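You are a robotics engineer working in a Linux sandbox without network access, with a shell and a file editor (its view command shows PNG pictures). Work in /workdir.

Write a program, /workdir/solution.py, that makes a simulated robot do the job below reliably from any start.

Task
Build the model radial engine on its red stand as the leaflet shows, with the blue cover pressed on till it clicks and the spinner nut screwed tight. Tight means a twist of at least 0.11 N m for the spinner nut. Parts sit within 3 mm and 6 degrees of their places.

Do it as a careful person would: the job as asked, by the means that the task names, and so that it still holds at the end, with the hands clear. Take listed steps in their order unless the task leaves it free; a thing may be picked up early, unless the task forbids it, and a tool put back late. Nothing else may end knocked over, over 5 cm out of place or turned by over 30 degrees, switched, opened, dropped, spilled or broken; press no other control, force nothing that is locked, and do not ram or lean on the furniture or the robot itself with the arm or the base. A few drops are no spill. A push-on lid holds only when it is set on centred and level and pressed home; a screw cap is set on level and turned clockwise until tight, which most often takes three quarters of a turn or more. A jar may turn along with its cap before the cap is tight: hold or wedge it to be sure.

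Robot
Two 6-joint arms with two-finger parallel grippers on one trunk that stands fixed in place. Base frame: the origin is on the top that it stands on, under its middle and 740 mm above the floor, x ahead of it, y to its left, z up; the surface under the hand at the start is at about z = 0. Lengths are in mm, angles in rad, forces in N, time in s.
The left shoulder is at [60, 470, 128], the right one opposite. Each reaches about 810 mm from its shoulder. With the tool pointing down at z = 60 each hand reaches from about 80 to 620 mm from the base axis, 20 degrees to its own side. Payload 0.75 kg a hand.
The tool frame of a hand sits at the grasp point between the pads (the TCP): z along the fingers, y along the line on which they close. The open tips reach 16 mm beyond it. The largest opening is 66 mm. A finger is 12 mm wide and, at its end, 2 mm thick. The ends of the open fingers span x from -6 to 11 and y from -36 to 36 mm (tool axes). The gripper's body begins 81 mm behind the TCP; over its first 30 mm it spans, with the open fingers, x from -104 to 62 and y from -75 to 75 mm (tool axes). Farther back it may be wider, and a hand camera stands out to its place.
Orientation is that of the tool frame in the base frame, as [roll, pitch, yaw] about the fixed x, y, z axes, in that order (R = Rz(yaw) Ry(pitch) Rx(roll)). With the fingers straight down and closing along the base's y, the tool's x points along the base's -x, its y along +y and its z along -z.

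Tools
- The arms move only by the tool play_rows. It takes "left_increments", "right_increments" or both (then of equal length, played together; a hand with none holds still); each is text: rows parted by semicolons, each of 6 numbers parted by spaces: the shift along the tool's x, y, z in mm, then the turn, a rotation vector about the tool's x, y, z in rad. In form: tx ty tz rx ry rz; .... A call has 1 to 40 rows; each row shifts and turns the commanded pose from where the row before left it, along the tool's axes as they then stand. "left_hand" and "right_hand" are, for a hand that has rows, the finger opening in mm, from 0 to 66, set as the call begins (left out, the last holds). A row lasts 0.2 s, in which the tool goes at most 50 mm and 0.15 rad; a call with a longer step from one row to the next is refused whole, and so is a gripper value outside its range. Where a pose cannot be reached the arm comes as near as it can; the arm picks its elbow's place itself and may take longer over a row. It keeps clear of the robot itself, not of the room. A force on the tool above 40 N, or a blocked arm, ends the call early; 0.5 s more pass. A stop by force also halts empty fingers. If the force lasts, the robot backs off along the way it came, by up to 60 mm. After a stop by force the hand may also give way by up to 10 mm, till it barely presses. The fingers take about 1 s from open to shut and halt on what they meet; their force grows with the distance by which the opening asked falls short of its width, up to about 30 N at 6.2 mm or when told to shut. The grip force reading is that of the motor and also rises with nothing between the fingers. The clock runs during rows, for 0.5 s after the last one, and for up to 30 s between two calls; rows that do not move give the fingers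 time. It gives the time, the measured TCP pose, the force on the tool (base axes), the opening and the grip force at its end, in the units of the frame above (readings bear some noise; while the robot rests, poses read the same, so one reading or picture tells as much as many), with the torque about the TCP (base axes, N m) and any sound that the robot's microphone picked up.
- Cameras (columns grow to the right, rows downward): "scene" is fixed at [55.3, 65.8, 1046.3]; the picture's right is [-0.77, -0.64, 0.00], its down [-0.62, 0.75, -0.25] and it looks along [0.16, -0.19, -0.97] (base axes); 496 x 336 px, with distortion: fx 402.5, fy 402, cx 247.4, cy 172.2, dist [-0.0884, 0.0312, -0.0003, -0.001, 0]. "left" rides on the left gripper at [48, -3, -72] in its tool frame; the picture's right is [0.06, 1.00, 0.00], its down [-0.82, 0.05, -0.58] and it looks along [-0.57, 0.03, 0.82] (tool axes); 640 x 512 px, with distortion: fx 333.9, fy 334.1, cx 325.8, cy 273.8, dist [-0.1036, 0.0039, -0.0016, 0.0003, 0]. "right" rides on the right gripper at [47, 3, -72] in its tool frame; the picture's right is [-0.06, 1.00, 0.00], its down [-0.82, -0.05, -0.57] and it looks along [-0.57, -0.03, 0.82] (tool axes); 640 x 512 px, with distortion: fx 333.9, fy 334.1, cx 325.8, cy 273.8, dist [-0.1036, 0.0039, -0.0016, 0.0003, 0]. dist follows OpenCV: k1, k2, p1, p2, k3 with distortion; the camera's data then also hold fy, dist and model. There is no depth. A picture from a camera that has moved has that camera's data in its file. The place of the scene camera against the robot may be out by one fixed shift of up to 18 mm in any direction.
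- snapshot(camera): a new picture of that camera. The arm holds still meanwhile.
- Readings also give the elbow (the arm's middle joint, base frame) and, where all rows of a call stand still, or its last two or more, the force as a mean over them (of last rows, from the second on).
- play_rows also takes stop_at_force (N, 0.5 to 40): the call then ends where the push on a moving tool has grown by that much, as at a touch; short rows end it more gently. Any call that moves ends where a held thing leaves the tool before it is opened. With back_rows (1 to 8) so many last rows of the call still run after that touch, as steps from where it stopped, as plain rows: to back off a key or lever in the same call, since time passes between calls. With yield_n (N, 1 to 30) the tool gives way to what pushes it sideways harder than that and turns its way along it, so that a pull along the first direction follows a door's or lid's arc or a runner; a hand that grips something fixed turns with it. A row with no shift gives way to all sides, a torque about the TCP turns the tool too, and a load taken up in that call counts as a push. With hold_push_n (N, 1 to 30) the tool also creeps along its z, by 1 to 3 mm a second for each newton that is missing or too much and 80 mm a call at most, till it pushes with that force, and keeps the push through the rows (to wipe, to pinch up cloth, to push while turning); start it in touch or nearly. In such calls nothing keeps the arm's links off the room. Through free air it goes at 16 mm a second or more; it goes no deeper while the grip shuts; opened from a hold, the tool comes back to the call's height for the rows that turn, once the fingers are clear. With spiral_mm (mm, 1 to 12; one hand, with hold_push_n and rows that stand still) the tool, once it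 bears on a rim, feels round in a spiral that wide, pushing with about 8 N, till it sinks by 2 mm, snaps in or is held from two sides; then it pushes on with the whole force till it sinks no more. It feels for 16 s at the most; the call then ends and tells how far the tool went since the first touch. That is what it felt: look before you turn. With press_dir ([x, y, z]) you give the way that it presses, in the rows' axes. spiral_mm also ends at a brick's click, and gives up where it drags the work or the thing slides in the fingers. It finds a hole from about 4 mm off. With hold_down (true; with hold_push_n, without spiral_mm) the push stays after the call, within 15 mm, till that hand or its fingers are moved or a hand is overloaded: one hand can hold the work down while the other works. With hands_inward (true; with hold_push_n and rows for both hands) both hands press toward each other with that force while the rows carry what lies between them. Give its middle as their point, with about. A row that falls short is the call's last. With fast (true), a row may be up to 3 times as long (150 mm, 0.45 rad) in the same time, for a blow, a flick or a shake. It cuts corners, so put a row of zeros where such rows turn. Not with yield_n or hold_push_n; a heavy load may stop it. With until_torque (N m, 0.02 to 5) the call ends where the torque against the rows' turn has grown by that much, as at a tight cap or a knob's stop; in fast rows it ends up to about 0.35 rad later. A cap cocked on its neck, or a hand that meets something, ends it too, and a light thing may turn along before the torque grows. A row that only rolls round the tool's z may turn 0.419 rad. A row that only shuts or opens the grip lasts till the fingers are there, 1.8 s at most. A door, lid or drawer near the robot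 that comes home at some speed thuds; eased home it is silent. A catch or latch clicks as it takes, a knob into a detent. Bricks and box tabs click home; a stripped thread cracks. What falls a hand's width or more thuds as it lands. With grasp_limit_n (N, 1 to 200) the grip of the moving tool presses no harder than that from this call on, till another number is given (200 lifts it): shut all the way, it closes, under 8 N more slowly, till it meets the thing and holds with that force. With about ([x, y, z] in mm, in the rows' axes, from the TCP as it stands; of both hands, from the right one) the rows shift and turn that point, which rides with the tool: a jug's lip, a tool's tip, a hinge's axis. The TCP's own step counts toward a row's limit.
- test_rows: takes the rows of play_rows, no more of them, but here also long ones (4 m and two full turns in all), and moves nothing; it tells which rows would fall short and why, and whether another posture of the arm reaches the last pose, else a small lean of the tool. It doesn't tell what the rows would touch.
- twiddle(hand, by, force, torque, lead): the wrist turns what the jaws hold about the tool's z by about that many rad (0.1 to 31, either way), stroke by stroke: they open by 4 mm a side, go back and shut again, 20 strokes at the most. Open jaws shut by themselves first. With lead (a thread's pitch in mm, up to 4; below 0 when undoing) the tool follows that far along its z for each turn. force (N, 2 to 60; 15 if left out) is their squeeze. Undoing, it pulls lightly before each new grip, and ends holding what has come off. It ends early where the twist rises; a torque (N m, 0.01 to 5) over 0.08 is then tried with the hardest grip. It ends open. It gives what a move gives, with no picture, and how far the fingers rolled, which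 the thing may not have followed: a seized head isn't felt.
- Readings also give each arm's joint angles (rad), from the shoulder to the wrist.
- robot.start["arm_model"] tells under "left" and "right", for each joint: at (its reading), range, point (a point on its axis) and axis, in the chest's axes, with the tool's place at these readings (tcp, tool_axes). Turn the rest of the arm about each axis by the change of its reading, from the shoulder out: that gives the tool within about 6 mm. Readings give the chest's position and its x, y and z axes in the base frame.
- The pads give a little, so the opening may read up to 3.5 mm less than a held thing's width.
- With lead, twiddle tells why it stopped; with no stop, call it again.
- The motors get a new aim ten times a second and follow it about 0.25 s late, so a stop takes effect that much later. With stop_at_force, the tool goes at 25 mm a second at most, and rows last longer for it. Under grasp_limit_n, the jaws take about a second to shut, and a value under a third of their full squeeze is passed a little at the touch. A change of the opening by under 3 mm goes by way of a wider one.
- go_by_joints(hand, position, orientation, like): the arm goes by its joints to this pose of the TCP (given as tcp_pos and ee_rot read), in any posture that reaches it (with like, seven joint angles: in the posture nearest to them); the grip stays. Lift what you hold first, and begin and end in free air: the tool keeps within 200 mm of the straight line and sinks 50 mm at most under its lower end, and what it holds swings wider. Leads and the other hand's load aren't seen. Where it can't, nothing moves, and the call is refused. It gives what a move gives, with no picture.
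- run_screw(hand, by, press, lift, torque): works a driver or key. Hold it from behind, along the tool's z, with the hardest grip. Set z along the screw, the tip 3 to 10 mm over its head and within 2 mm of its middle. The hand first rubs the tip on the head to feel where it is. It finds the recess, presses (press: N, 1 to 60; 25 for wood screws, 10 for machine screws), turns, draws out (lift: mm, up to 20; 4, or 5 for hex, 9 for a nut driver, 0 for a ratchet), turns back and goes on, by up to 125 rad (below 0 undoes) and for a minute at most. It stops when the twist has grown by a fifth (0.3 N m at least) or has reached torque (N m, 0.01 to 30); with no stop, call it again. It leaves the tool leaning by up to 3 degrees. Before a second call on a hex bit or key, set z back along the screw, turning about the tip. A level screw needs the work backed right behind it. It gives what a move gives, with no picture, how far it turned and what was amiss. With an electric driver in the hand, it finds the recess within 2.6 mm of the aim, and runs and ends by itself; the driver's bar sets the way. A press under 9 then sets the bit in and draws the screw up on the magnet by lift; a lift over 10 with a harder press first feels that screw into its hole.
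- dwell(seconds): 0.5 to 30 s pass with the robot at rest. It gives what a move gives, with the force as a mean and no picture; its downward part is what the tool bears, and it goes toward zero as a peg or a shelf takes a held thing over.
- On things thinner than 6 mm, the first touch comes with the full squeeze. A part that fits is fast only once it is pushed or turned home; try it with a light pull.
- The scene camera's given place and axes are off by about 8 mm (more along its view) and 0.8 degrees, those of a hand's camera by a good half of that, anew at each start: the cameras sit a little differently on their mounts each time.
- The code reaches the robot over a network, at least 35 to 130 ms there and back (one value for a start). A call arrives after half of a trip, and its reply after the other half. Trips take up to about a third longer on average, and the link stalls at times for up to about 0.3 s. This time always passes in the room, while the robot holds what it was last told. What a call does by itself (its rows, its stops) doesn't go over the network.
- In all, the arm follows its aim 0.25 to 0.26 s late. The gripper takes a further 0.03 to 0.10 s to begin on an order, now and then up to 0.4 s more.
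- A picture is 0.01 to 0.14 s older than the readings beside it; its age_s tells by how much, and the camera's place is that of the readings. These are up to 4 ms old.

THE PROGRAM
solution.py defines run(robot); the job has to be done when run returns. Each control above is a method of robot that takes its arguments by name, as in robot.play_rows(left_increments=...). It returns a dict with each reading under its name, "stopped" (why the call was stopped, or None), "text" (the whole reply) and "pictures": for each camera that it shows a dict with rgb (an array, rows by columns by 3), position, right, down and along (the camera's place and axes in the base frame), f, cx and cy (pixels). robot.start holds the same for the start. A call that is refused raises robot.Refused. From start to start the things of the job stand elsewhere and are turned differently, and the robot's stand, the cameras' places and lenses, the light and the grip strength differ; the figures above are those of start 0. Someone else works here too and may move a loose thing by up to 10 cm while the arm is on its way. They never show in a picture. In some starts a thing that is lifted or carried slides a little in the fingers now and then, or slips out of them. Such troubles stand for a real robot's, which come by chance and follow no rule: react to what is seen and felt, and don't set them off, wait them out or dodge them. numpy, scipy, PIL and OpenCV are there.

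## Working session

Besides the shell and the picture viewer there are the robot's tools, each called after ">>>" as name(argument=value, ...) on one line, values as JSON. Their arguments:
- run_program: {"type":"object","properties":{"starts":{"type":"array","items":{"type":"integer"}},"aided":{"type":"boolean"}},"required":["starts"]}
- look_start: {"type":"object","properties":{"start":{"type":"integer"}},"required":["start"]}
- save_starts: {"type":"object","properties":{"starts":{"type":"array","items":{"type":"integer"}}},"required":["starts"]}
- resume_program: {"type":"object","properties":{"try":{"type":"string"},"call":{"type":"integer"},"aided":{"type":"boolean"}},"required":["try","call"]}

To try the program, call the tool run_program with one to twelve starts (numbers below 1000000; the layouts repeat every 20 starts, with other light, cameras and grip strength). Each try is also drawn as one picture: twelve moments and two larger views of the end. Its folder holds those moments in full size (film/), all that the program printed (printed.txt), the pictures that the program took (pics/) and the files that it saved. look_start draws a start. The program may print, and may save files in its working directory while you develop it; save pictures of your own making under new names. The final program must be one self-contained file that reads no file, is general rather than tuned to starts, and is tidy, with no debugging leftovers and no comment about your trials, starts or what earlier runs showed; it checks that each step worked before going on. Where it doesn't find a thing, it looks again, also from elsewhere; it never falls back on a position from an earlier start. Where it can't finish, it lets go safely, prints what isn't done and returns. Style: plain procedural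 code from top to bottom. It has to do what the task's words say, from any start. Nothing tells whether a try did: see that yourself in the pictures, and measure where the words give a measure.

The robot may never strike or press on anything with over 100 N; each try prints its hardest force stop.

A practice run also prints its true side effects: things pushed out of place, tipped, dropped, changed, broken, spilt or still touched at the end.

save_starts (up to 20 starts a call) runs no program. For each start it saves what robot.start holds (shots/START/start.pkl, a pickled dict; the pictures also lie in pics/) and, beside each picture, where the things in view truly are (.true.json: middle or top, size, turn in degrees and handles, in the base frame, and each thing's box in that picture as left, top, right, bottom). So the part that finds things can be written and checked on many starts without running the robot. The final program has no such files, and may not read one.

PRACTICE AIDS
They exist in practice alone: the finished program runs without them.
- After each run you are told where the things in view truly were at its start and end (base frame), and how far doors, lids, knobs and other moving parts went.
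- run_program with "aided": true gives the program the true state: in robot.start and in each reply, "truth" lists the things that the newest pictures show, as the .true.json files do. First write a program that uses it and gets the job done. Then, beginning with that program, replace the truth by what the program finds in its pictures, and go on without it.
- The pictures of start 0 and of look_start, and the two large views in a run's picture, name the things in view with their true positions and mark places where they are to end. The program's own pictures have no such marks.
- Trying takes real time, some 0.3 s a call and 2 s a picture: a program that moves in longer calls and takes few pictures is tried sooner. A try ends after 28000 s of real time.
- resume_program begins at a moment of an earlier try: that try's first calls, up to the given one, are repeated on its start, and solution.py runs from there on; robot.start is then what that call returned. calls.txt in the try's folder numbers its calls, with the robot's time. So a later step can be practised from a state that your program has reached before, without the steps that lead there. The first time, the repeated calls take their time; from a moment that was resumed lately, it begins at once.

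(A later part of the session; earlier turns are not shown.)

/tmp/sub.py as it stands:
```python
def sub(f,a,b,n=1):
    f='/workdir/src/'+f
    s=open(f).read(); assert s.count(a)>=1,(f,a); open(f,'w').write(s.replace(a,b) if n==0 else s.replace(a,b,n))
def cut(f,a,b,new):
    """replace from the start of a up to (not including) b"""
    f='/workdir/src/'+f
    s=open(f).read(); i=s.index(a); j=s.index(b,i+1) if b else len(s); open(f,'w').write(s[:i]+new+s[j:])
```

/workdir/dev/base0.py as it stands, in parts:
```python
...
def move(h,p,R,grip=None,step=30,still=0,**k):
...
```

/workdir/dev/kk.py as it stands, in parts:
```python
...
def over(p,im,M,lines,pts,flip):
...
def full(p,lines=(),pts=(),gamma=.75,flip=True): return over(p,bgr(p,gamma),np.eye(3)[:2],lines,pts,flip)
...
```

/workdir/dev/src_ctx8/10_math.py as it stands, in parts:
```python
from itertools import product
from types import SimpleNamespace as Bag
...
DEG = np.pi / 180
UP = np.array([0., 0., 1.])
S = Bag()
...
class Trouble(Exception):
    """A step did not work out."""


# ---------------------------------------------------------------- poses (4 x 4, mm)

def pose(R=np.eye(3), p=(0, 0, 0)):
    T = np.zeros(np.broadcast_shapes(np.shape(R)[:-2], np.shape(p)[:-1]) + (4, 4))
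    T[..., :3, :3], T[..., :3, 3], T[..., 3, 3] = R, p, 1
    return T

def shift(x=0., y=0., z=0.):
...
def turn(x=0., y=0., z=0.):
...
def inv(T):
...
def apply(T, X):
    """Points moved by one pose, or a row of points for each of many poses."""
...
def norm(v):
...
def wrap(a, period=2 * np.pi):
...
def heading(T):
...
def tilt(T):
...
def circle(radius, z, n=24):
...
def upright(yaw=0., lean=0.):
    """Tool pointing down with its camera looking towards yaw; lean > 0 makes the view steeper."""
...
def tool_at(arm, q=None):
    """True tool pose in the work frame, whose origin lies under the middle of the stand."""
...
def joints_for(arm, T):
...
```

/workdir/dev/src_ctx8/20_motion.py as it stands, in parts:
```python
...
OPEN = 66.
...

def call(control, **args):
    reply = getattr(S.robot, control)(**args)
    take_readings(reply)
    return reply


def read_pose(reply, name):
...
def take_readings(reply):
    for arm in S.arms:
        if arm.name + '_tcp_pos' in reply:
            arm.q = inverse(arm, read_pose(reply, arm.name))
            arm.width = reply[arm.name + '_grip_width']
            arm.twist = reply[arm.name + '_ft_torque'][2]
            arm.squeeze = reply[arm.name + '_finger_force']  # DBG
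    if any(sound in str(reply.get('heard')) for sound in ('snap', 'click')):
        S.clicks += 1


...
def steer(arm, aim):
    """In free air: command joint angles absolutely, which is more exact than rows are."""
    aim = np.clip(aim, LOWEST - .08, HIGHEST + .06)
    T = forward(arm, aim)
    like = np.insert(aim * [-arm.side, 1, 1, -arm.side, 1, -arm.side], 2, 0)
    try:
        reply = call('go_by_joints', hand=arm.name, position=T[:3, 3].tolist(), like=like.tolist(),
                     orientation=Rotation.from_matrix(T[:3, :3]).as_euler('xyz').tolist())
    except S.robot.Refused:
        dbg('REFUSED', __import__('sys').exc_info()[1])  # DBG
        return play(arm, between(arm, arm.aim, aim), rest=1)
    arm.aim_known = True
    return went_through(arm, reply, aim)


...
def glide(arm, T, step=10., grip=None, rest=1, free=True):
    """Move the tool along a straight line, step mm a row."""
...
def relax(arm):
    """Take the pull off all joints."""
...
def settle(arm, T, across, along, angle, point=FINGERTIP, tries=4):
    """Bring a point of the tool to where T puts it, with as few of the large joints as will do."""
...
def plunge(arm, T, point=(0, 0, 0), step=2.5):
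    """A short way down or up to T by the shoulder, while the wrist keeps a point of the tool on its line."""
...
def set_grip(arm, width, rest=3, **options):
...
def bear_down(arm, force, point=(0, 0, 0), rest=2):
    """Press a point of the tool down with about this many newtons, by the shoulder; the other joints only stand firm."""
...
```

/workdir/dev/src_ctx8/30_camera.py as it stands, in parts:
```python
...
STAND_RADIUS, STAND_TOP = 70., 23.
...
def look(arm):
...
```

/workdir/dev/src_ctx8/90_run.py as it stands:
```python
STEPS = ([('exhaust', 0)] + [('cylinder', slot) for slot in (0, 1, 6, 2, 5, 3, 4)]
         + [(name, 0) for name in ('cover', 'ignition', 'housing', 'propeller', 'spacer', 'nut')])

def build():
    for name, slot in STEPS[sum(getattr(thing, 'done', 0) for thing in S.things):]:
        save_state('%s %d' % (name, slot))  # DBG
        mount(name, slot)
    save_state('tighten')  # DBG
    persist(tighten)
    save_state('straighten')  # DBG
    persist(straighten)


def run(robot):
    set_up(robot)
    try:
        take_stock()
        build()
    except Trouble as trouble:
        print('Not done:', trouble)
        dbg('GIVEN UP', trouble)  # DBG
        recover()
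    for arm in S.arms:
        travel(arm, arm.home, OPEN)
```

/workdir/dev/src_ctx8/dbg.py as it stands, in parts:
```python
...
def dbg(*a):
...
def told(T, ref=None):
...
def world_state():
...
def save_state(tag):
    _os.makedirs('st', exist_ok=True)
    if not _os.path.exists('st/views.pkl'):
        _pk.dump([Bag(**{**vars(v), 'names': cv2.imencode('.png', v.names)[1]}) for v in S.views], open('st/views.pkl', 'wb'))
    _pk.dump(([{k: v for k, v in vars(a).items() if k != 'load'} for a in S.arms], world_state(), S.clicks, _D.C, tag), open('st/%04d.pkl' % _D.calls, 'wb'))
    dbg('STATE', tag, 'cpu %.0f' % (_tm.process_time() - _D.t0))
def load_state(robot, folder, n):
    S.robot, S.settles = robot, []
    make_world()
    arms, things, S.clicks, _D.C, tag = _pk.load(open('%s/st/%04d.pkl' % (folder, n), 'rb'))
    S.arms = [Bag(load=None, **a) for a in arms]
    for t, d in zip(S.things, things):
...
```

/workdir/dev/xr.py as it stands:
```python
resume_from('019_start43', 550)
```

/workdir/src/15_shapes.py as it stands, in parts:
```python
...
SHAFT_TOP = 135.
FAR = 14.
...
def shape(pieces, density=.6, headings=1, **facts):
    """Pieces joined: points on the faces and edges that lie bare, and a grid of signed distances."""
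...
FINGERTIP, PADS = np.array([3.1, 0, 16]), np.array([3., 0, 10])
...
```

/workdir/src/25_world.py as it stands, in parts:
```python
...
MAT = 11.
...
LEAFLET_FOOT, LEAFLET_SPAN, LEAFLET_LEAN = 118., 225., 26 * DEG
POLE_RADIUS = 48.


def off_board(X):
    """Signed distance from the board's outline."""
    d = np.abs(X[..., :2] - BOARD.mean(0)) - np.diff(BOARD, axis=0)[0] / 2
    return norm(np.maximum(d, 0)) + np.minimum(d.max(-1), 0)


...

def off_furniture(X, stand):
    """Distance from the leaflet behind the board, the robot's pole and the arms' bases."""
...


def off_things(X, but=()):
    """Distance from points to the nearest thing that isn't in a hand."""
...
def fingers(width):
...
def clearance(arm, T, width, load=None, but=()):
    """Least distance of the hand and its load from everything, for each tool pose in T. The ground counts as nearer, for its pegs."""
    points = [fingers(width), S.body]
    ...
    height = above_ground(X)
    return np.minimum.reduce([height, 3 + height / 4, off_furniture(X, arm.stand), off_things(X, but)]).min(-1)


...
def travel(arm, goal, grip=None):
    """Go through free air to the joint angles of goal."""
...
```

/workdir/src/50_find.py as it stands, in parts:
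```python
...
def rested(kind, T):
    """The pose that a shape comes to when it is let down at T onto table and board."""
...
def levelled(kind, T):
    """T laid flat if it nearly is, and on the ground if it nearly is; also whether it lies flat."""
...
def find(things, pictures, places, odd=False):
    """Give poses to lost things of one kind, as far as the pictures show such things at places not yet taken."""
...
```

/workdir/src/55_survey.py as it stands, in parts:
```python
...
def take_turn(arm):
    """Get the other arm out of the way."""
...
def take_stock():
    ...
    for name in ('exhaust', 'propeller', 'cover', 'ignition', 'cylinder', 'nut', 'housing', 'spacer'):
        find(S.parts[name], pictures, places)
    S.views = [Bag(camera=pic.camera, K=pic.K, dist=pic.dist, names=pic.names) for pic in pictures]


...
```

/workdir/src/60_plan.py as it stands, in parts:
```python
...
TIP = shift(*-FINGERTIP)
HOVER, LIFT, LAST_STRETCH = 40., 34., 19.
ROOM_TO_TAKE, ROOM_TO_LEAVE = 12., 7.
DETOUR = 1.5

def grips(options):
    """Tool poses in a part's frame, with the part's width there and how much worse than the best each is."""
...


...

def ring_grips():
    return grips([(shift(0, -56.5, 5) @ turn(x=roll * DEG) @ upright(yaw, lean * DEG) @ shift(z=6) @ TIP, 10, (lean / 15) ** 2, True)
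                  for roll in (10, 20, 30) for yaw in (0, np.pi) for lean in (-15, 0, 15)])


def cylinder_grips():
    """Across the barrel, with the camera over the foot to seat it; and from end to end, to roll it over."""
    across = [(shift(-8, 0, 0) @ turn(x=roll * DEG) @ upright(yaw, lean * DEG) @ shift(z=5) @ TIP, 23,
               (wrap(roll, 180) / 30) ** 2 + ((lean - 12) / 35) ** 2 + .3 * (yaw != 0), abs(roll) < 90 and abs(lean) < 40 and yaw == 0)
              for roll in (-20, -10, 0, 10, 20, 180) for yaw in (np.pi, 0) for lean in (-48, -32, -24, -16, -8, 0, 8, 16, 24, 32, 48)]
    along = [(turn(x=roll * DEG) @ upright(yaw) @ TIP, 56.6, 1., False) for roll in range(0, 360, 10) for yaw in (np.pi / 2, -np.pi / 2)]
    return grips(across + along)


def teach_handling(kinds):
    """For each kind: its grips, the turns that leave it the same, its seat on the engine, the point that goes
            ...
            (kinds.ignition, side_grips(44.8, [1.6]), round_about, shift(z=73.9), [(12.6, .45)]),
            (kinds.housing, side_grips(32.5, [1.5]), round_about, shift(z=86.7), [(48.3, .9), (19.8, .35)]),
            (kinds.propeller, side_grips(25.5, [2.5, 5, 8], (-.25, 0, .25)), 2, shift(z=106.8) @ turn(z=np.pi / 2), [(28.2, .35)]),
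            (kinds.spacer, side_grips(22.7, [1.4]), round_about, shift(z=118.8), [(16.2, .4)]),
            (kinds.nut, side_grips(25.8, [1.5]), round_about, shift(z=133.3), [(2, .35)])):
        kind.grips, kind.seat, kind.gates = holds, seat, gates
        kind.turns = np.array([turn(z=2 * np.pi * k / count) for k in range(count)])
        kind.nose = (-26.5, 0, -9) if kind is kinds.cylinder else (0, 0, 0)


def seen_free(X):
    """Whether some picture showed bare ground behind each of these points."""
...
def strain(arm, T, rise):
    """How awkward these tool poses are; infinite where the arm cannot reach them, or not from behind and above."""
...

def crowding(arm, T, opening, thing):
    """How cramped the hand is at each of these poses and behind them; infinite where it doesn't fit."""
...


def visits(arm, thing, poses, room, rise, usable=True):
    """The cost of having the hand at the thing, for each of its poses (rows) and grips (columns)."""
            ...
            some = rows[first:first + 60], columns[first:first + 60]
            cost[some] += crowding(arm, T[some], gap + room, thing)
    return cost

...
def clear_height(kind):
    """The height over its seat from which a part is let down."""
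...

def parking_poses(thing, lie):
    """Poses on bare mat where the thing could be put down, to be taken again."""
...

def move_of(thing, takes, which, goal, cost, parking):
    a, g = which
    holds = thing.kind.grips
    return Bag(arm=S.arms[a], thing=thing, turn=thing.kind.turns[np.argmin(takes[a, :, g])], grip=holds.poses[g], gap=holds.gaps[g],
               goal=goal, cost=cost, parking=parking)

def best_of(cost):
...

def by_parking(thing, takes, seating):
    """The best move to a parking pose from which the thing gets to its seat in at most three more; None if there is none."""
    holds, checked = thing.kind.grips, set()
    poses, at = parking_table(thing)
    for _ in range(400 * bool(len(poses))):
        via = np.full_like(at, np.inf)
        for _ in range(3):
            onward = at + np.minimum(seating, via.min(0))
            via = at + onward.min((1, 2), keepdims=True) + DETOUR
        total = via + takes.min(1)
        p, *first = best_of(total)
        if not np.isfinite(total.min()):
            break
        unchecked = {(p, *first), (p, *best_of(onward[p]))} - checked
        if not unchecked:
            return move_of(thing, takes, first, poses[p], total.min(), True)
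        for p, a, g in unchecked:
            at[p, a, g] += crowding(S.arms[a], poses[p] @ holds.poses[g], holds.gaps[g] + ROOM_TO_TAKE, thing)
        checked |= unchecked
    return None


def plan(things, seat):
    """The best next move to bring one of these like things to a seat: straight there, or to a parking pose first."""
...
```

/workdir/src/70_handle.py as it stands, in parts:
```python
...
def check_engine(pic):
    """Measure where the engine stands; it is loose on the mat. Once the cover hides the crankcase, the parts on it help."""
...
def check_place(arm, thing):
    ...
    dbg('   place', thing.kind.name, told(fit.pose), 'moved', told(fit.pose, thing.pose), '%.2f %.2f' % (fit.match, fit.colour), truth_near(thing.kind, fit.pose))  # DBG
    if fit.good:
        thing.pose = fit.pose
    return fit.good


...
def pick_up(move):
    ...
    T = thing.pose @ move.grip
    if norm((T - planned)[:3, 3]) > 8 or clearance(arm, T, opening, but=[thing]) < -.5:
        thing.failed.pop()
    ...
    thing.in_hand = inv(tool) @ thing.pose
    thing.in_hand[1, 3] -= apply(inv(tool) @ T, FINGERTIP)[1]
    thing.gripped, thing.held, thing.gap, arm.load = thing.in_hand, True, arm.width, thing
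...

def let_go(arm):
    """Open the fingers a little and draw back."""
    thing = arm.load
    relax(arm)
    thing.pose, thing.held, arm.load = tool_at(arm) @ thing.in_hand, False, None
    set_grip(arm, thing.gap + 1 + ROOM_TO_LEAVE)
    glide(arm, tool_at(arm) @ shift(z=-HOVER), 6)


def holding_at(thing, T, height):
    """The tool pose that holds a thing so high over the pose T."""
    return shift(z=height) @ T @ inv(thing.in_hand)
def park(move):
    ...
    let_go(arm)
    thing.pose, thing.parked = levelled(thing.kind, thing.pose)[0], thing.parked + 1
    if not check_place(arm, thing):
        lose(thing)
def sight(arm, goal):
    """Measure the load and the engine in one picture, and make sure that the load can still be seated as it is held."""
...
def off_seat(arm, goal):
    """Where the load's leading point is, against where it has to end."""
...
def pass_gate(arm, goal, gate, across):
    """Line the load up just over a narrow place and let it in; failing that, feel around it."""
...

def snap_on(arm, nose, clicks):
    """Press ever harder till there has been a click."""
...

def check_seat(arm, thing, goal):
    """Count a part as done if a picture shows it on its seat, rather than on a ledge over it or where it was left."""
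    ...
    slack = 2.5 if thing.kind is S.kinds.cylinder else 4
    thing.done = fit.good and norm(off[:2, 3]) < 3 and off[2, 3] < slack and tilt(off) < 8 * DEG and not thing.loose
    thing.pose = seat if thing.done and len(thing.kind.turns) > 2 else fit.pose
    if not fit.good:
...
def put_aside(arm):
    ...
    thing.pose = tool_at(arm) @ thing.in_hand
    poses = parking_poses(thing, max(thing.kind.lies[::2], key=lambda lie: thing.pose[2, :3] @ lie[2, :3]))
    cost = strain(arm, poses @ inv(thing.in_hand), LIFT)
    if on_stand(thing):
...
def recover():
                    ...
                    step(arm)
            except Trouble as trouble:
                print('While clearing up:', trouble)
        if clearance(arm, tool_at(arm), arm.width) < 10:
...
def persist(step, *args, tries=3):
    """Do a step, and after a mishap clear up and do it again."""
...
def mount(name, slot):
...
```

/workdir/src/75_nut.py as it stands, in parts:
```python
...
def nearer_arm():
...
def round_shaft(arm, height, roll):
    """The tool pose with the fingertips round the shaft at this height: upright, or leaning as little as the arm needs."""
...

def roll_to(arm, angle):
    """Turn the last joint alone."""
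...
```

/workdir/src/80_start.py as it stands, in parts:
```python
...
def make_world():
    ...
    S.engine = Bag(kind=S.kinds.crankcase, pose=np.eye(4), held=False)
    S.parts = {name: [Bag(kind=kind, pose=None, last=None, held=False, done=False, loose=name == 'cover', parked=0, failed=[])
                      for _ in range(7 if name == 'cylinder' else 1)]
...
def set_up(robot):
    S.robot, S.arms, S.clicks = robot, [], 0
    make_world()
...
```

View /workdir/v/a.png

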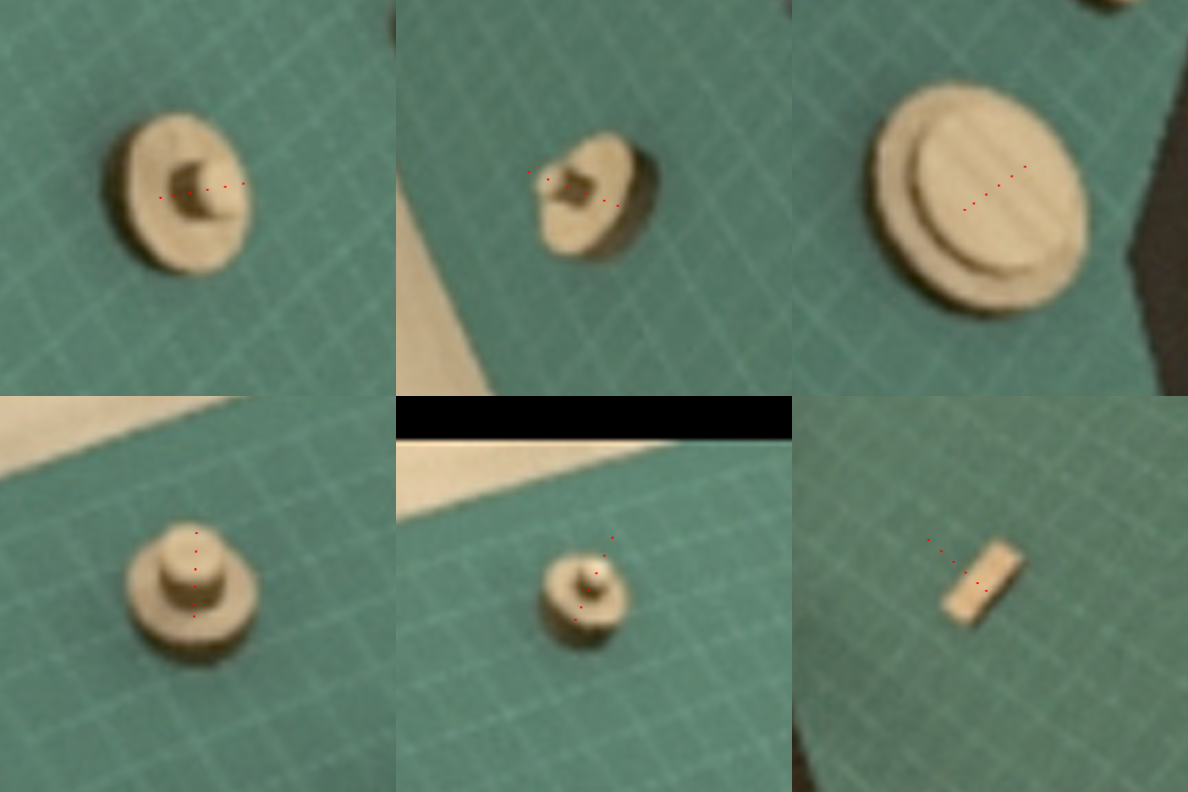

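```bash
cd /workdir; rm -rf dev/src_ctx9; cp -r src dev/src_ctx9; cat > /tmp/e.py <<'E'
exec(open('/tmp/sub.py').read())
# A: fixtures
sub('25_world.py','''POLE_RADIUS = 48.
''','''POLE_RADIUS = 48.
RESTS = np.array(  # the board's wooden rests for the parts: middle, half sides, rounding and top
    [(x, -196, 3.5, 52, 0, 18) for x in (-11.5, 68.5)]
    + [(x, y, 8, 4, 0, 14) for y, xs in ((178, (-73, -11, 51)), (262, (-122, -60, 2, 64))) for x in xs]
    + [(x, y, 0, 0, r, top) for x, y, disc, pin, tip in ((-80, -136, 12.5, 4.5, 26), (-84, -232, 20, 15, 22), (-146, -240, 9, 4.5, 26),
                                                         (-142, 48, 10.5, 3, 26), (-150, -128, 7, 3, 22), (-150, -184, 7, 2, 22))
       for r, top in ((disc, 18), (pin, tip))])
''')
sub('25_world.py','''def off_furniture(X, stand):''','''def off_rests(X):
    """Distance from the wooden rests on the board."""
    d, low = np.full(X.shape[:-1], FAR), X[..., 2] < RESTS[:, 5].max() + FAR
    Y = X[low][:, None]
    out = norm(np.maximum(np.abs(Y[..., :2] - RESTS[:, :2]) - RESTS[:, 2:4], 0)) - RESTS[:, 4]
    up = Y[..., 2] - RESTS[:, 5]
    d[low] = np.where((out > 0) & (up > 0), np.hypot(out, up), np.maximum(out - 3 * (out == 0), up)).min(1, initial=FAR)
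    return d


def off_furniture(X, stand):''')
sub('25_world.py','''    """Least distance of the hand and its load from everything, for each tool pose in T. The ground counts as nearer, for its pegs."""''',
'''    """Least distance of the hand and its load from everything, for each tool pose in T. The ground counts as nearer than it is."""''')
sub('25_world.py','''[height, 3 + height / 4, off_furniture''','''[height, 3 + height / 4, off_rests(X), off_furniture''')

# B, C: grips
cut('60_plan.py','def grips(options):','def ring_grips','''def grip(T, gap, cost, seating=False, aside=0.):
    """A tool pose in a part's frame, given by where the fingertips come; the part's width there; how much worse than
    the best the grip is; whether it can seat the part; and how far off the part's middle the open fingers stand."""
    return T @ shift(y=aside) @ TIP, gap, cost, seating, aside


def side_grips(gap, heights, yaws=(0,)):
    return [grip(shift(z=height + 5 * abs(np.sin(lean))) @ upright(yaw, lean), gap,
                 ((lean - .1) / .7) ** 2 + 4 * yaw ** 2 + .15 * (height - heights[0]), abs(lean) < .75)
            for lean in np.arange(-50, 51, 10) * DEG for height in heights for yaw in yaws]


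def toppled_grips(gap, height):
    return [grip(shift(z=height) @ upright(0, side * lean * DEG) @ shift(z=4), gap, 2)
            for lean in (62, 72, 82, 95, 110, 125, 150, 175) for side in (-1, 1)]


def blade_grips():
    """For a propeller whose hub is out of reach: by the root of a blade, or near its end."""
    return [grip(shift(x, 0, z) @ upright(yaw, lean * DEG), gap, 1 + x / 50 + abs(aside) / 5 + z / 5, aside=aside)
            for x, gap, heights in ((20, 12.4, (3, 5)), (105, 20.2, (2,))) for z in heights
            for aside in (0, 4.5, -4.5) for yaw in (0, np.pi) for lean in (-15, 0, 15)]


''')
cut('60_plan.py','def ring_grips','def teach_handling','''def ring_grips():
    return [grip(shift(0, -56.5, 5) @ turn(x=roll * DEG) @ upright(yaw, lean * DEG) @ shift(z=6), 10, (lean / 15) ** 2, True)
            for roll in (10, 20, 30) for yaw in (0, np.pi) for lean in (-15, 0, 15)]


def cylinder_grips():
    """Across the barrel, with the camera over the foot to seat it; and from end to end, to roll it over."""
    across = [grip(shift(-8, 0, 0) @ turn(x=roll * DEG) @ upright(yaw, lean * DEG) @ shift(z=5), 23,
                   (wrap(roll, 180) / 30) ** 2 + ((lean - 12) / 35) ** 2 + .3 * (yaw != 0), abs(roll) < 90 and abs(lean) < 40 and yaw == 0)
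              for roll in (-20, -10, 0, 10, 20, 180) for yaw in (np.pi, 0) for lean in (-48, -32, -24, -16, -8, 0, 8, 16, 24, 32, 48)]
    return across + [grip(turn(x=roll * DEG) @ upright(yaw), 56.6, 1) for roll in range(0, 360, 10) for yaw in (np.pi / 2, -np.pi / 2)]


''')
sub('60_plan.py','side_grips(32.5, [1.5])','side_grips(32.5, [1.5]) + toppled_grips(32.5, 3)')
sub('60_plan.py','side_grips(25.5, [2.5, 5, 8], (-.25, 0, .25)), 2, shift(z=106.8)','side_grips(25.5, [2.5, 5, 8], (-.25, 0, .25)) + blade_grips(), 2,\n             shift(z=106.8)')
sub('60_plan.py','side_grips(22.7, [1.4])','side_grips(22.7, [1.4]) + toppled_grips(22.7, 4)')
sub('60_plan.py','side_grips(25.8, [1.5])','side_grips(25.8, [1.5]) + toppled_grips(25.8, 5)')
sub('60_plan.py','''        kind.grips, kind.seat, kind.gates = holds, seat, gates
''','''        kind.grips = Bag(**dict(zip(('poses', 'gaps', 'costs', 'seating', 'asides'), map(np.array, zip(*holds)))))
        kind.seat, kind.gates = seat, gates
''')
cut('60_plan.py','def crowding','def visits','''def elbow_room(arm, T, gap, room, thing):
    """The hand's clearance at each of these poses: on the way there, open, and shut on the thing."""
    opening = min(gap + room, OPEN)
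    return np.minimum.reduce([clearance(arm, T @ shift(z=-back), width, but=[thing])
                              for back, width in ((HOVER / 2, opening), (0, opening), (0, gap))])


def crowding(arm, T, gap, room, thing):
    """How cramped the hand is at each of these poses; infinite where it doesn't fit."""
    spare = elbow_room(arm, T, gap, room, thing)
    return np.where(spare > -1.2, .25 * np.maximum(4.5 - spare, 0) + 6 * (spare < .6), np.inf)


''')
sub('60_plan.py','crowding(arm, T[some], gap + room, thing)','crowding(arm, T[some], gap, room, thing)')
cut('60_plan.py','def parking_poses','def move_of','''def laid(kind, lie):
    return shift(z=-apply(lie, kind.corners)[:, 2].min()) @ lie


def parking_places(thing, lie):
    """Places and headings on the mat at which the thing could be put down, to be taken again; those seen bare come first."""
    kind = thing.kind
    x, y = np.meshgrid(np.arange(-140, 80, 30.), np.arange(-210, 211, 30.))
    spots = np.c_[x.ravel(), y.ravel(), np.full(x.size, MAT)]
    around = spots[:, None] + np.vstack([circle(r, 2) for r in np.linspace(8, 62 if 50 < kind.radius < 70 else 40, 5)])
    free = ((off_things(around + [0, 0, 10], [thing]).min(1) > 10) & (off_rests(around).min(1) > 0)
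            & (norm(spots[:, :2] - S.engine.pose[:2, 3]) > STAND_RADIUS + 45))
    rank = norm(spots - [-60, 0, 0]) + 1000 * (seen_free(around).mean(1) < .97)
    places = np.array([shift(*spot) @ turn(z=yaw * DEG) for spot in spots[free][np.argsort(rank[free])]
                       for yaw in range(0, 360, 30)]).reshape(-1, 4, 4)
    X = apply(places @ laid(kind, lie), kind.skin[::len(kind.skin) // 100 + 1])
    room = np.minimum.reduce([off_things(X, [thing]), off_furniture(X, S.arms[0].stand), off_rests(X) + 8])
    return places[room.min(1) > 9][:144]


def ways_to_lie(thing):
    """How a thing may be let go, and how it then lies. A toppled round part rights itself from a slant."""
    kind, slant = thing.kind, min(tilt(thing.pose), 125 * DEG)
    if slant < 45 * DEG or len(kind.turns) < 3:
        return [(lie, lie) for lie in (kind.lies[::2] if slant > 45 * DEG else kind.lies[:1])]
    return [pair for side in (1, -1) for pair in ((turn(y=side * 32 * DEG), np.eye(4)), (turn(y=side * slant),) * 2)]


def parking_table(thing):
    """Poses at which the thing may be let go and at which it then lies, and the cost of having a hand at them, by pose, arm and grip."""
    kind, holds, poses, costs = thing.kind, thing.kind.grips, [], []
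    hands = [apply(G, np.vstack([fingers(min(gap + ROOM_TO_TAKE, OPEN)), S.body])) for G, gap in zip(holds.poses, holds.gaps)]
    for lies in ways_to_lie(thing):
        lies = np.array([laid(kind, lie) for lie in lies])
        base = np.where([[apply(lie, X)[:, 2].min() > 1 for X in hands] for lie in lies], holds.costs, np.inf)
        for place in parking_places(thing, lies[1]):
            poses.append(place @ lies)
            costs.append([strain(arm, poses[-1][:, None] @ holds.poses, LIFT) + base for arm in S.arms])
    return np.array(poses), np.array(costs)


''')
sub('60_plan.py','''gap=holds.gaps[g],
               goal''','''gap=holds.gaps[g],
               aside=holds.asides[g], goal''')
cut('60_plan.py','def by_parking','def plan(','''def by_parking(thing, takes, seating):
    """The best move to a parking pose from which the thing gets to its seat in at most three more; None if there is none."""
    holds, checked = thing.kind.grips, set()
    poses, at = parking_table(thing)
    for _ in range(400 * bool(len(poses))):
        via = np.full_like(at[:, :, 0], np.inf)
        for _ in range(3):
            onward = at[:, :, 1] + np.minimum(seating, via.min(0))
            via = at[:, :, 0] + onward.min((1, 2), keepdims=True) + DETOUR
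        total = via + takes.min(1)
        p, *first = best_of(total)
        if not np.isfinite(total.min()):
            break
        unchecked = {(p, 0, *first), (p, 1, *best_of(onward[p]))} - checked
        if not unchecked:
            return move_of(thing, takes, first, poses[p, 0], total.min(), True)
        for p, when, a, g in unchecked:
            at[p, a, when, g] += crowding(S.arms[a], poses[p, when] @ holds.poses[g], holds.gaps[g], ROOM_TO_TAKE, thing)
        checked |= unchecked
    return None


''')
sub('70_handle.py','''    if fit.good:
        thing.pose = fit.pose
    return fit.good
''','''    if fit.good:
        thing.pose = fit.pose @ turn(z=-heading(inv(thing.pose) @ fit.pose) * (len(thing.kind.turns) > 2))
    return fit.good
''')
sub('70_handle.py','''    if norm((T - planned)[:3, 3]) > 8 or clearance(arm, T, opening, but=[thing]) < -.5:''',
'''    spare, expected = elbow_room(arm, np.array([T, planned]), move.gap, ROOM_TO_TAKE, thing)
    if norm((T - planned)[:3, 3]) > 8 or spare < min(expected, .6) - 1.1:''')
sub('70_handle.py','apply(inv(tool) @ T, FINGERTIP)[1]','apply(inv(tool) @ T, FINGERTIP)[1] - move.aside')
sub('70_handle.py','''    thing.pose, thing.parked = levelled(thing.kind, thing.pose)[0], thing.parked + 1
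''','''    thing.pose, thing.parked = levelled(thing.kind, rested(thing.kind, thing.pose))[0], thing.parked + 1
''')
sub('70_handle.py','''    poses = parking_poses(thing, max(thing.kind.lies[::2], key=lambda lie: thing.pose[2, :3] @ lie[2, :3]))
''','''    lie = max((lie for lie, _ in ways_to_lie(thing)), key=lambda lie: thing.pose[2, :3] @ lie[2, :3])
    poses = parking_places(thing, lie) @ laid(thing.kind, lie)
''')
E
python3 /tmp/e.py; cat > /tmp/g.py <<'E'
exec(open('/workdir/dev/kk.py').read())
import time
exec(open('/workdir/src/dbg.py').read().split("_call = call")[0].split("def load_state")[1].join(["_D=Bag();_pk=pickle\ndef load_state",""]))
def show(m): return '%s %s -> %s %.1f grip %s aside %.1f'%(m.arm.name,told(m.thing.pose),'park '+told(m.goal) if m.parking else 'seat',m.cost,told(m.grip@turn(y=np.pi)),m.aside)
def go(name,T=None):
    th=S.parts[name][0]; th.parked=0
    if T is not None: th.pose=T
    for i in range(5):
        t0=time.time(); m=plan([th],th.kind.seat); print('  ',show(m),'t%.1f'%(time.time()-t0))
        if not m.parking: break
        th.pose=levelled(th.kind,rested(th.kind,m.goal))[0]; th.parked+=1
if __name__=='__main__':
  load_state(None,'/workdir/runs/025_start119',392); go('propeller')
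  load_state(None,'/workdir/runs/025_start119',45); go('exhaust')
  load_state(None,'/workdir/runs/025_start117',45); go('exhaust')
  n=max(int(f[-8:-4]) for f in glob.glob('/workdir/runs/025_start110/st/0*')); load_state(None,'/workdir/runs/025_start110',n)
  for yaw in range(0,360,60):
    print(yaw); go('nut',rested(S.kinds.nut,shift(20,-200,30)@turn(z=yaw*DEG)@turn(y=120*DEG)))
E
cp /tmp/g.py /tmp/pl.py; ./py /tmp/g.py
```

```text
   right (-70.9 -294.2 0.0 | 0.0 0.0 -1.0) -> park (-140.0 -30.0 11.0 | 0.0 0.0 150.0) 5.9 grip (23.1 -4.5 21.0 | 0.0 -0.0 0.0) aside -4.5 t2.0
   left (-140.0 -30.0 11.0 | 0.0 0.0 150.0) -> seat 0.5 grip (3.1 0.0 21.0 | 0.0 -0.0 0.0) aside 0.0 t2.2
   right (28.7 -195.8 17.5 | -0.0 0.0 -1.3) -> seat 0.4 grip (-3.1 -58.2 14.8 | 10.0 0.0 180.0) aside 0.0 t2.0
   right (28.2 -196.2 17.8 | -0.0 -0.0 -2.7) -> seat 0.3 grip (-3.1 -58.2 14.8 | 10.0 0.0 180.0) aside 0.0 t2.1
0
   right (20.0 -200.0 27.7 | 0.0 120.0 0.0) -> park (-110.0 -90.0 27.7 | -117.0 67.5 67.5) 10.7 grip (-12.3 0.0 3.8 | -0.0 -110.0 -0.0) aside 0.0 t1.5
   left (-110.0 -90.0 27.7 | -117.0 67.5 67.5) -> park (-110.0 210.0 17.8 | -32.0 0.0 90.0) 5.9 grip (-11.5 0.0 9.7 | 0.0 -82.0 0.0) aside 0.0 t4.9
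   left (-110.0 216.4 11.0 | 0.0 0.0 90.0) -> seat 0.8 grip (3.1 0.0 17.5 | 0.0 -0.0 0.0) aside 0.0 t1.4
60
   right (20.0 -200.0 27.7 | -61.8 107.1 35.7) -> park (-110.0 -90.0 27.7 | -117.0 67.5 67.5) 10.6 grip (-11.6 0.0 0.7 | -0.0 -125.0 -0.0) aside 0.0 t1.5
   left (-110.0 -90.0 27.7 | -117.0 67.5 67.5) -> park (-110.0 210.0 17.8 | -32.0 0.0 90.0) 5.9 grip (-11.5 0.0 9.7 | 0.0 -82.0 0.0) aside 0.0 t5.0
   left (-110.0 216.4 11.0 | 0.0 0.0 90.0) -> seat 0.8 grip (3.1 0.0 17.5 | 0.0 -0.0 0.0) aside 0.0 t1.3
120
   right (20.0 -200.0 27.7 | -117.0 67.5 67.5) -> park (-110.0 -90.0 27.7 | -117.0 67.5 67.5) 10.6 grip (-11.6 0.0 0.7 | -0.0 -125.0 -0.0) aside 0.0 t1.6
   left (-110.0 -90.0 27.7 | -117.0 67.5 67.5) -> park (-110.0 210.0 17.8 | -32.0 0.0 90.0) 5.9 grip (-11.5 0.0 9.7 | 0.0 -82.0 0.0) aside 0.0 t4.9
   left (-110.0 216.4 11.0 | 0.0 0.0 90.0) -> seat 0.8 grip (3.1 0.0 17.5 | 0.0 -0.0 0.0) aside 0.0 t1.4
180
   right (20.0 -200.0 27.7 | -155.9 0.0 90.0) -> park (-140.0 -60.0 17.8 | 16.0 27.7 -30.0) 6.1 grip (-11.5 0.0 9.7 | 0.0 -82.0 0.0) aside 0.0 t2.6
   left (-134.5 -63.2 11.0 | 0.0 -0.0 -30.7) -> seat 0.8 grip (3.1 0.0 17.5 | 0.0 -0.0 0.0) aside 0.0 t2.2
240
   right (20.0 -200.0 27.7 | 117.0 67.5 -67.5) -> park (-140.0 -60.0 17.8 | 16.0 27.7 -30.0) 6.5 grip (-11.5 0.0 9.7 | 0.0 -82.0 0.0) aside 0.0 t2.9
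   left (-134.5 -63.2 11.0 | 0.0 -0.0 -30.7) -> seat 0.8 grip (3.1 0.0 17.5 | 0.0 -0.0 0.0) aside 0.0 t2.1
300
   right (20.0 -200.0 27.7 | 61.8 107.1 -35.7) -> park (-140.0 -30.0 17.8 | 16.0 27.7 150.0) 6.1 grip (12.4 0.0 5.8 | 0.0 72.0 0.0) aside 0.0 t3.0
   left (-134.5 -33.2 11.0 | 0.0 -0.0 149.3) -> seat 0.8 grip (3.1 0.0 17.5 | 0.0 -0.0 0.0) aside 0.0 t1.9
```

```bash
cd /workdir; cat > /tmp/e.py <<'E'
exec(open('/tmp/sub.py').read())
sub('60_plan.py','[off_things(X, [thing]), off_furniture','[off_things(X, [thing]), off_things(X + 36 * UP, [thing]), off_furniture')
# D: cover
sub('20_motion.py','''    if any(sound in str(reply.get('heard')) for sound in ('snap', 'click')):
        S.clicks += 1
''','''    for sound in re.findall('snap|click|pop', str(reply.get('heard'))):
        S.cover_fast = sound != 'pop'
''')
sub('10_math.py','from itertools','import re\nfrom itertools')
sub('20_motion.py','''def call(control, **args):
    reply = getattr(S.robot, control)(**args)
''','''def call(control, **args):
    try:
        reply = getattr(S.robot, control)(**args)
    except S.robot.Refused as refusal:
        raise Refusal('%s was refused: %s' % (control, refusal))
''')
sub('20_motion.py','except S.robot.Refused:\n        dbg','except Refusal:\n        dbg')
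sub('10_math.py','''    """A step did not work out."""
''','''    """A step did not work out."""


class Refusal(Trouble):
    """The robot did not take a call."""


MISHAPS = (Trouble, ValueError, IndexError)
''')
cut('70_handle.py','def let_go','def holding_at','''def let_go(arm):
    """Open the fingers a little and draw back. Easing off first could pull the cover from its catch."""
    thing = arm.load
    if not (thing.kind is S.kinds.cover and S.cover_fast):
        relax(arm)
    thing.pose, thing.held, arm.load = tool_at(arm) @ thing.in_hand, False, None
    set_grip(arm, thing.gap + 1 + ROOM_TO_LEAVE)
    glide(arm, tool_at(arm) @ shift(z=-HOVER), 6)


''')
cut('70_handle.py','def snap_on','def check_seat','''def snap_on(arm, point):
    """Press ever harder till the cover has clicked."""
    for force in (6, 10, 15, 20, 26, 32):
        if not S.cover_fast:
            bear_down(arm, force, point, 3)
    return S.cover_fast


def insert(move):
    arm, thing, goal = move.arm, move.thing, move.goal
    travel(arm, joints_for(arm, holding_at(thing, S.engine.pose @ goal, clear_height(thing.kind))))
    sight(arm, goal)
    for gate, across in thing.kind.gates:
        pass_gate(arm, goal, gate, across)
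    for attempt in range(3):
        if attempt:
            sight(arm, goal)
        if attempt or off_seat(arm, goal)[2] > LAST_STRETCH:
            glide(arm, holding_at(thing, S.engine.pose @ goal, 7), 4, free=False)
        nose = apply(thing.in_hand, thing.kind.nose)
        plunge(arm, holding_at(thing, S.engine.pose @ goal, -2), nose)
        if snap_on(arm, nose) if thing.kind is S.kinds.cover else off_seat(arm, goal)[2] < 3.3:
            break
        dbg('   STUCK', off_seat(arm, goal))  # DBG
    dbg('   down', off_seat(arm, goal))  # DBG
    let_go(arm)
    check_seat(arm, thing, goal)
    if not thing.done:
        raise Trouble('the %s is not on its seat' % thing.kind.name)


''')
sub('70_handle.py',' and not thing.loose\n','\n')
sub('70_handle.py','''        except Trouble as trouble:
            dbg('TROUBLE', trouble)''','''        except MISHAPS as trouble:
            dbg('TROUBLE', trouble, '' if isinstance(trouble, Trouble) else __import__('traceback').format_exc())''')
sub('70_handle.py','''            except Trouble as trouble:
                print('While''','''            except MISHAPS as trouble:
                dbg('CLEARING', trouble, '' if isinstance(trouble, Trouble) else __import__('traceback').format_exc())  # DBG
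                print('While''')
sub('80_start.py'," loose=name == 'cover',","")
sub('80_start.py',"S.robot, S.arms, S.clicks = robot, [], 0","S.robot, S.arms, S.cover_fast = robot, [], False")
sub('dbg.py',"world_state(), S.clicks,","world_state(), S.cover_fast,")
sub('dbg.py',"arms, things, S.clicks,","arms, things, S.cover_fast,")
sub('75_nut.py','''def roll_to(arm, angle):''','''def press_cover():
    """Press the seated cover home with a fingertip on either side of its flange."""
    arm, flange = nearer_arm(), S.kinds.ignition.seat[2, 3]
    take_turn(arm)
    roll = joints_for(arm, S.engine.pose @ shift(z=flange) @ upright(np.pi / 2 * -arm.side) @ TIP)[5]
    travel(arm, joints_for(arm, round_shaft(arm, SHAFT_TOP + HOVER, roll)), 53)
    check_engine(look(arm))
    glide(arm, round_shaft(arm, flange + 16, roll), 6)
    settle(arm, round_shaft(arm, flange + 16, roll), 1.5, 4, 2 * DEG)
    plunge(arm, round_shaft(arm, flange, roll), FINGERTIP)
    snap_on(arm, FINGERTIP)
    glide(arm, round_shaft(arm, SHAFT_TOP + HOVER, roll), 6)
    if not S.cover_fast:
        raise Trouble('the blue cover does not click')


def roll_to(arm, angle):''')
cut('90_run.py','def build',None,'''def build():
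    for name, slot in STEPS[sum(getattr(thing, 'done', 0) for thing in S.things):]:
        save_state('%s %d' % (name, slot))  # DBG
        mount(name, slot)
        if S.parts['cover'][0].done and not S.cover_fast:
            persist(press_cover)
    save_state('tighten')  # DBG
    persist(tighten)
    save_state('straighten')  # DBG
    persist(straighten)


def withdraw():
    for arm in S.arms:
        travel(arm, arm.home, OPEN)


def run(robot):
    set_up(robot)
    try:
        persist(take_stock)
        build()
        print('The engine is built.')
    except MISHAPS as trouble:
        dbg('GIVEN UP', trouble)  # DBG
        missing = [thing.kind.name for thing in S.things[1:] if not thing.done]
        print('Not done: %s. Parts not on the engine: %s.' % (trouble, ', '.join(missing) or 'none'))
    try:
        persist(withdraw)
    except MISHAPS as trouble:
        print('Not done: the hands are not drawn back;', trouble)
''')
E
python3 /tmp/e.py; cat > /tmp/g.py <<'E'
__name__='x'; exec(open('/tmp/pl.py').read())
for r in ('117','118','120','113'):
    n=min(int(f[-8:-4]) for f in glob.glob('/workdir/runs/025_start%s/st/0*'%r)); load_state(None,'/workdir/runs/025_start'+r,n)
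    th=S.parts['exhaust'][0]; m=plan([th],th.kind.seat); T=th.pose@m.turn@m.grip
    print(show(m), apply(T,FINGERTIP), off_rests(apply(T,fingers(22))).min(), off_rests(apply(T,fingers(10))).min())
arm=S.arms[1]
for arm in S.arms:
  for y in (np.pi/2,-np.pi/2): print(arm.name,y,joints_for(arm, shift(z=74) @ upright(y) @ TIP))
E
./py /tmp/g.py
```

```text
right (28.2 -196.2 17.8 | -0.0 -0.0 -2.7) -> seat 0.3 grip (-3.1 -58.2 14.8 | 10.0 0.0 180.0) aside 0.0 [  11.33 -249.01   16.85] 14.0 12.631488196189983
right (28.3 -196.6 17.7 | 0.0 -0.0 4.3) -> seat 0.3 grip (-3.1 -58.2 14.8 | 10.0 0.0 180.0) aside 0.0 [   4.22 -246.63   16.79] 6.902985101549181 4.599810994132107
right (28.7 -196.4 17.8 | 0.0 0.0 -3.0) -> seat 0.3 grip (3.1 -58.2 14.8 | 10.0 -0.0 -0.0) aside 0.0 [  45.75 -143.69   16.85] 14.0 12.682895504332805
right (28.0 -196.2 17.5 | 0.0 -0.0 -5.0) -> seat 0.4 grip (3.1 -58.2 14.8 | 10.0 -0.0 -0.0) aside 0.0 [  46.94 -144.06   16.58] 12.496848693005724 11.19268981068119
left 1.5707963267948966 [-1.02  1.11  0.2  -0.    1.83 -2.52]
left -1.5707963267948966 [-1.03  1.11  0.2  -0.    1.83  0.61]
right 1.5707963267948966 [ 0.92  0.64  1.06  0.04  1.44 -0.67]
right -1.5707963267948966 [0.91 0.62 1.1  0.04 1.42 2.46]
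```

```bash
cd /workdir; cat > /tmp/e.py <<'E'
exec(open('/tmp/sub.py').read())
sub('55_survey.py',"        find(S.parts[name], pictures, places)\n","        for thing in S.parts[name]:\n            thing.pose = None\n        find(S.parts[name], pictures, places)\n")
E
python3 /tmp/e.py; echo "resume_from('025_start119', 392)" > dev/xr.py; ./build.sh ../dev/xr.py
```

```text
2220 ../solution.py
```

>>> resume_program(try="025_start119", call=392, aided=true)

```text
start 119: the program ran to its end; ended at 1055 s after 270 calls; force stops 0; side effects: none; picture: runs/026_start119/film.png
truly, at the start (base frame, mm): exhaust ring middle [401.0, -146.0, 23.0], turned -90.0 degrees; finned cylinder middle [462.0, 254.0, 25.0], turned 88.0 degrees; finned cylinder middle [269.0, 372.0, 14.0], turned -33.0 degrees; finned cylinder middle [273.0, 275.0, 25.0], turned -149.0 degrees; finned cylinder middle [367.0, 180.0, 25.0], turned 133.0 degrees; finned cylinder middle [144.0, 200.0, 14.0], turned 161.0 degrees; finned cylinder middle [474.0, 358.0, 14.0], turned -57.0 degrees; finned cylinder middle [260.0, 184.0, 25.0], turned -47.0 degrees; ignition ring middle [289.0, -182.0, 23.0], turned -90.0 degrees; gear housing middle [143.0, -144.0, 9.0], turned -71.0 degrees; wooden propeller middle [302.0, -244.0, 6.0], turned -1.0 degrees; hub spacer middle [223.0, -78.0, 22.0], turned -90.0 degrees; blue cover middle [166.0, 26.0, 16.0], turned 20.0 degrees; spinner nut middle [223.0, -134.0, 30.0], turned -90.0 degrees; crankcase middle [373.0, 50.0, 73.0], turned -90.0 degrees; engine project board middle [335.0, 50.0, 13.0], turned -90.0 degrees
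truly, at the end (base frame, mm): exhaust ring middle [372.0, 50.0, 38.0], turned -78.0 degrees; finned cylinder middle [324.0, 74.0, 59.0], turned 154.0 degrees; finned cylinder middle [361.0, 103.0, 59.0], turned 102.0 degrees; finned cylinder middle [425.0, 50.0, 59.0], turned -1.0 degrees; finned cylinder middle [323.0, 28.0, 59.0], turned -155.0 degrees; finned cylinder middle [359.0, -2.0, 59.0], turned -104.0 degrees; finned cylinder middle [405.0, 8.0, 59.0], turned -52.0 degrees; finned cylinder middle [406.0, 92.0, 59.0], turned 51.0 degrees; ignition ring middle [372.0, 51.0, 78.0], turned 138.0 degrees; gear housing middle [372.0, 51.0, 96.0], turned 131.0 degrees; wooden propeller middle [372.0, 50.0, 113.0], turned 89.0 degrees; hub spacer middle [372.0, 50.0, 123.0], turned -56.0 degrees; blue cover middle [372.0, 50.0, 77.0], turned 175.0 degrees; spinner nut middle [372.0, 50.0, 139.0], turned -168.0 degrees; red tape gun middle [369.0, -506.0, 29.0], turned 10.0 degrees; address label middle [360.0, -690.0, 75.0], turned -90.0 degrees
truly, parts that move: brown carton left top flap turns from 90 (shut) to 0 (open) degrees: 0 at the start, 0 to 0 on the way, 0 at the end
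Trying again: the wooden propeller slipped out of the fingers
The engine is built.
```

```bash
cd /workdir; head -48 runs/026_start119/dbg.txt | cut -c1-220
```

```text
[392    0] RESUMED propeller 0
[392    0] STATE propeller 0 cpu 3
[392    0] MOVE right wooden propeller (-70.9 -294.2 0.0 | 0.0 0.0 -1.0) park (-140.0 -60.0 11.0 | 0.0 0.0 150.0) 5.9 grip (23.1 -4.5 21.0 | 0.0 -0.0 0.0)
[395  659]    place wooden propeller (-71.3 -294.3 0.7 | 0.7 -0.2 -1.1) moved (-0.3 -0.1 0.7 | 0.7 -0.2 -0.1) 0.63 0.85 T:+0 +0 -1 z6 y-1 t0
[398  664]    at grip [-0.25  0.   -0.38]
[399  666]    shut 9.9 25.3
[400  667]    reply play_rows stopped in row 4 (right hand): the held thing left the tool; the commanded pose is now the measured one {'stopped in row 4 (right hand)': 'the held thing left the tool; the commanded pose is
[400  667] TROUBLE the wooden propeller slipped out of the fingers 
[411  680]   spot wooden propeller [ -70.57 -300.32    8.39] 0.72 0.63 0.81 (-69.9 -296.9 4.0 | 18.5 0.2 175.2)
[411  680] MOVE right wooden propeller (-69.9 -296.9 4.3 | 18.5 0.2 175.2) seat 1.5 grip (8.4 0.0 23.7 | 0.0 20.0 0.0)
[414  690]    place wooden propeller (-70.1 -296.9 4.4 | 18.0 0.1 175.2) moved (-0.1 0.0 0.2 | -0.5 -0.0 0.0) 0.59 0.84 T:+0 +1 -0 z10 y-5 t18
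[418  696]    at grip [-0.35 -0.3   0.18]
[419  698]    shut 24.6 25.3
[423  703]    in hand  (0.6 -0.0 0.4 | -0.3 -0.0 -0.7) 0.63 0.77 [0.55 0.55] w 24.6 T:-0 +0 +0 z45 y-4 t18
[427  718]    in hand  (0.7 0.2 0.1 | -2.1 -0.1 -1.2) 0.57 0.78 [0.51 0.51] w 24.6 T:-1 +0 -0 z153 y90 t0 E0 0 0
[427  718]    engine (1.1 0.1 -0.1 | -0.0 -0.3 0.1) 0.51 657 grid [ 1.17  0.33 -0.13 -0.03  0.11  0.  ]
[429  720]    lined up 1 [ 0.15 -0.07]
[429  720]    over gate [ 0.06 -0.2  32.19]
[430  723]    by arm [ 0.46 -1.05 21.21]
[432  724]    in hand  (0.4 0.1 0.4 | -1.9 -0.3 -1.2) 0.57 0.80 [0.51 0.51] w 24.6 T:-1 +1 +1 z134 y90 t3 E0 0 0
[432  724]    engine (0.9 0.1 -0.3 | -0.1 -0.3 0.1) 0.52 646 grid [ 1.3   0.66 -0.23 -0.11  0.16  0.01]
[432  724]    gate 28.2 [ 0.38 -1.06 20.93]
[434  728]    down [0.59 0.13 0.61]
[439  734]    engine (1.1 0.0 0.4 | -0.1 -0.3 0.1) 0.54 812 grid [ 1.44  0.39 -0.18 -0.01  0.2   0.  ]
[439  734]    ON wooden propeller (0.3 -0.0 0.1 | 2.0 -0.2 -0.3) 0.57 0.73 [0.48 0.4 ] T:-0 +0 -0 z113 y90 t0 E0 0 0
[439  734] STATE spacer 0 cpu 10
[439  734] MOVE left hub spacer (-150.1 -128.1 18.2 | -0.0 0.0 -4.5) seat 0.9 grip (5.8 0.0 17.5 | 0.0 10.0 0.0)
[443  749]    place hub spacer (-150.6 -127.4 17.0 | 2.2 1.2 130.7) moved (-0.5 0.6 -1.2 | 2.2 1.2 0.2) 0.56 0.80 T:+1 -0 +1 z22 y-90 t0 E0 0 0
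[446  754]    at grip [-0.4   0.37  0.23]
[447  756]    shut 21.8 25.2
[451  761]    in hand  (0.6 0.0 -0.9 | -1.3 0.4 -0.1) 0.52 0.97 [0.51 0.51 0.55] w 21.8 T:+1 +0 -0 z60 y-90 t0 E0 0 0
[454  766]    in hand  (0.4 0.0 -0.7 | -0.4 1.1 -0.0) 0.58 0.93 [0.56 0.57 0.6 ] w 21.8 T:-0 +0 +1 z151 y-55 t3 E0 0 0
[454  766]    engine (0.9 0.0 0.7 | -0.1 -0.3 -0.1) 0.57 700 grid [ 0.57 -0.33 -0.22  0.01  0.18 -0.08]
[460  772]    lined up 5 [0.41 0.2 ]
[460  772]    over gate [-0.3  -0.27 22.02]
[461  775]    by arm [ 0.1  -0.39 11.14]
[463  776]    in hand  (0.6 -0.0 -1.2 | 0.1 1.1 -0.0) 0.56 0.96 [0.55 0.55 0.6 ] w 21.8 T:-0 +0 -0 z135 y-55 t2 E0 0 0
[463  776]    engine (0.9 0.1 0.9 | -0.1 -0.2 -0.1) 0.55 639 grid [ 0.58 -0.41  0.01 -0.03  0.18  0.  ]
[463  776]    gate 16.2 [ 0.07 -0.47 11.67]
[464  779]    down [-0.08 -0.16 -0.03]
[469  785]    engine (0.7 -0.1 0.9 | -0.1 -0.2 -0.0) 0.59 813 grid [ 0.61 -0.32 -0.26  0.02  0.18 -0.04]
[469  785]    ON hub spacer (-0.2 -0.1 -0.0 | -0.4 0.5 0.9) 0.64 0.93 [0.61 0.54] T:-0 -0 -1 z123 y-56 t1 E0 0 0
[469  785] STATE nut 0 cpu 15
[469  785] MOVE left spinner nut (-150.2 -184.1 17.5 | 0.0 0.0 -0.3) seat 0.4 grip (8.4 0.0 17.2 | 0.0 20.0 0.0)
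[472  791]    place spinner nut (-150.3 -184.1 18.5 | 0.2 -0.2 131.9) moved (-0.0 0.1 1.0 | 0.2 -0.2 -2.8) 0.82 0.89 T:+0 +0 -1 z30 y-90 t0 E0 0 0
[476  797]    at grip [-0.99 -0.18 -0.3 ]
[477  799]    shut 25.0 24.8
[481  804]    in hand  (-0.1 0.2 -0.5 | -0.2 0.2 0.2) 0.65 0.88 [0.61 0.61 0.68] w 25.0 T:+0 +1 -1 z61 y-90 t2 E0 0 0
```

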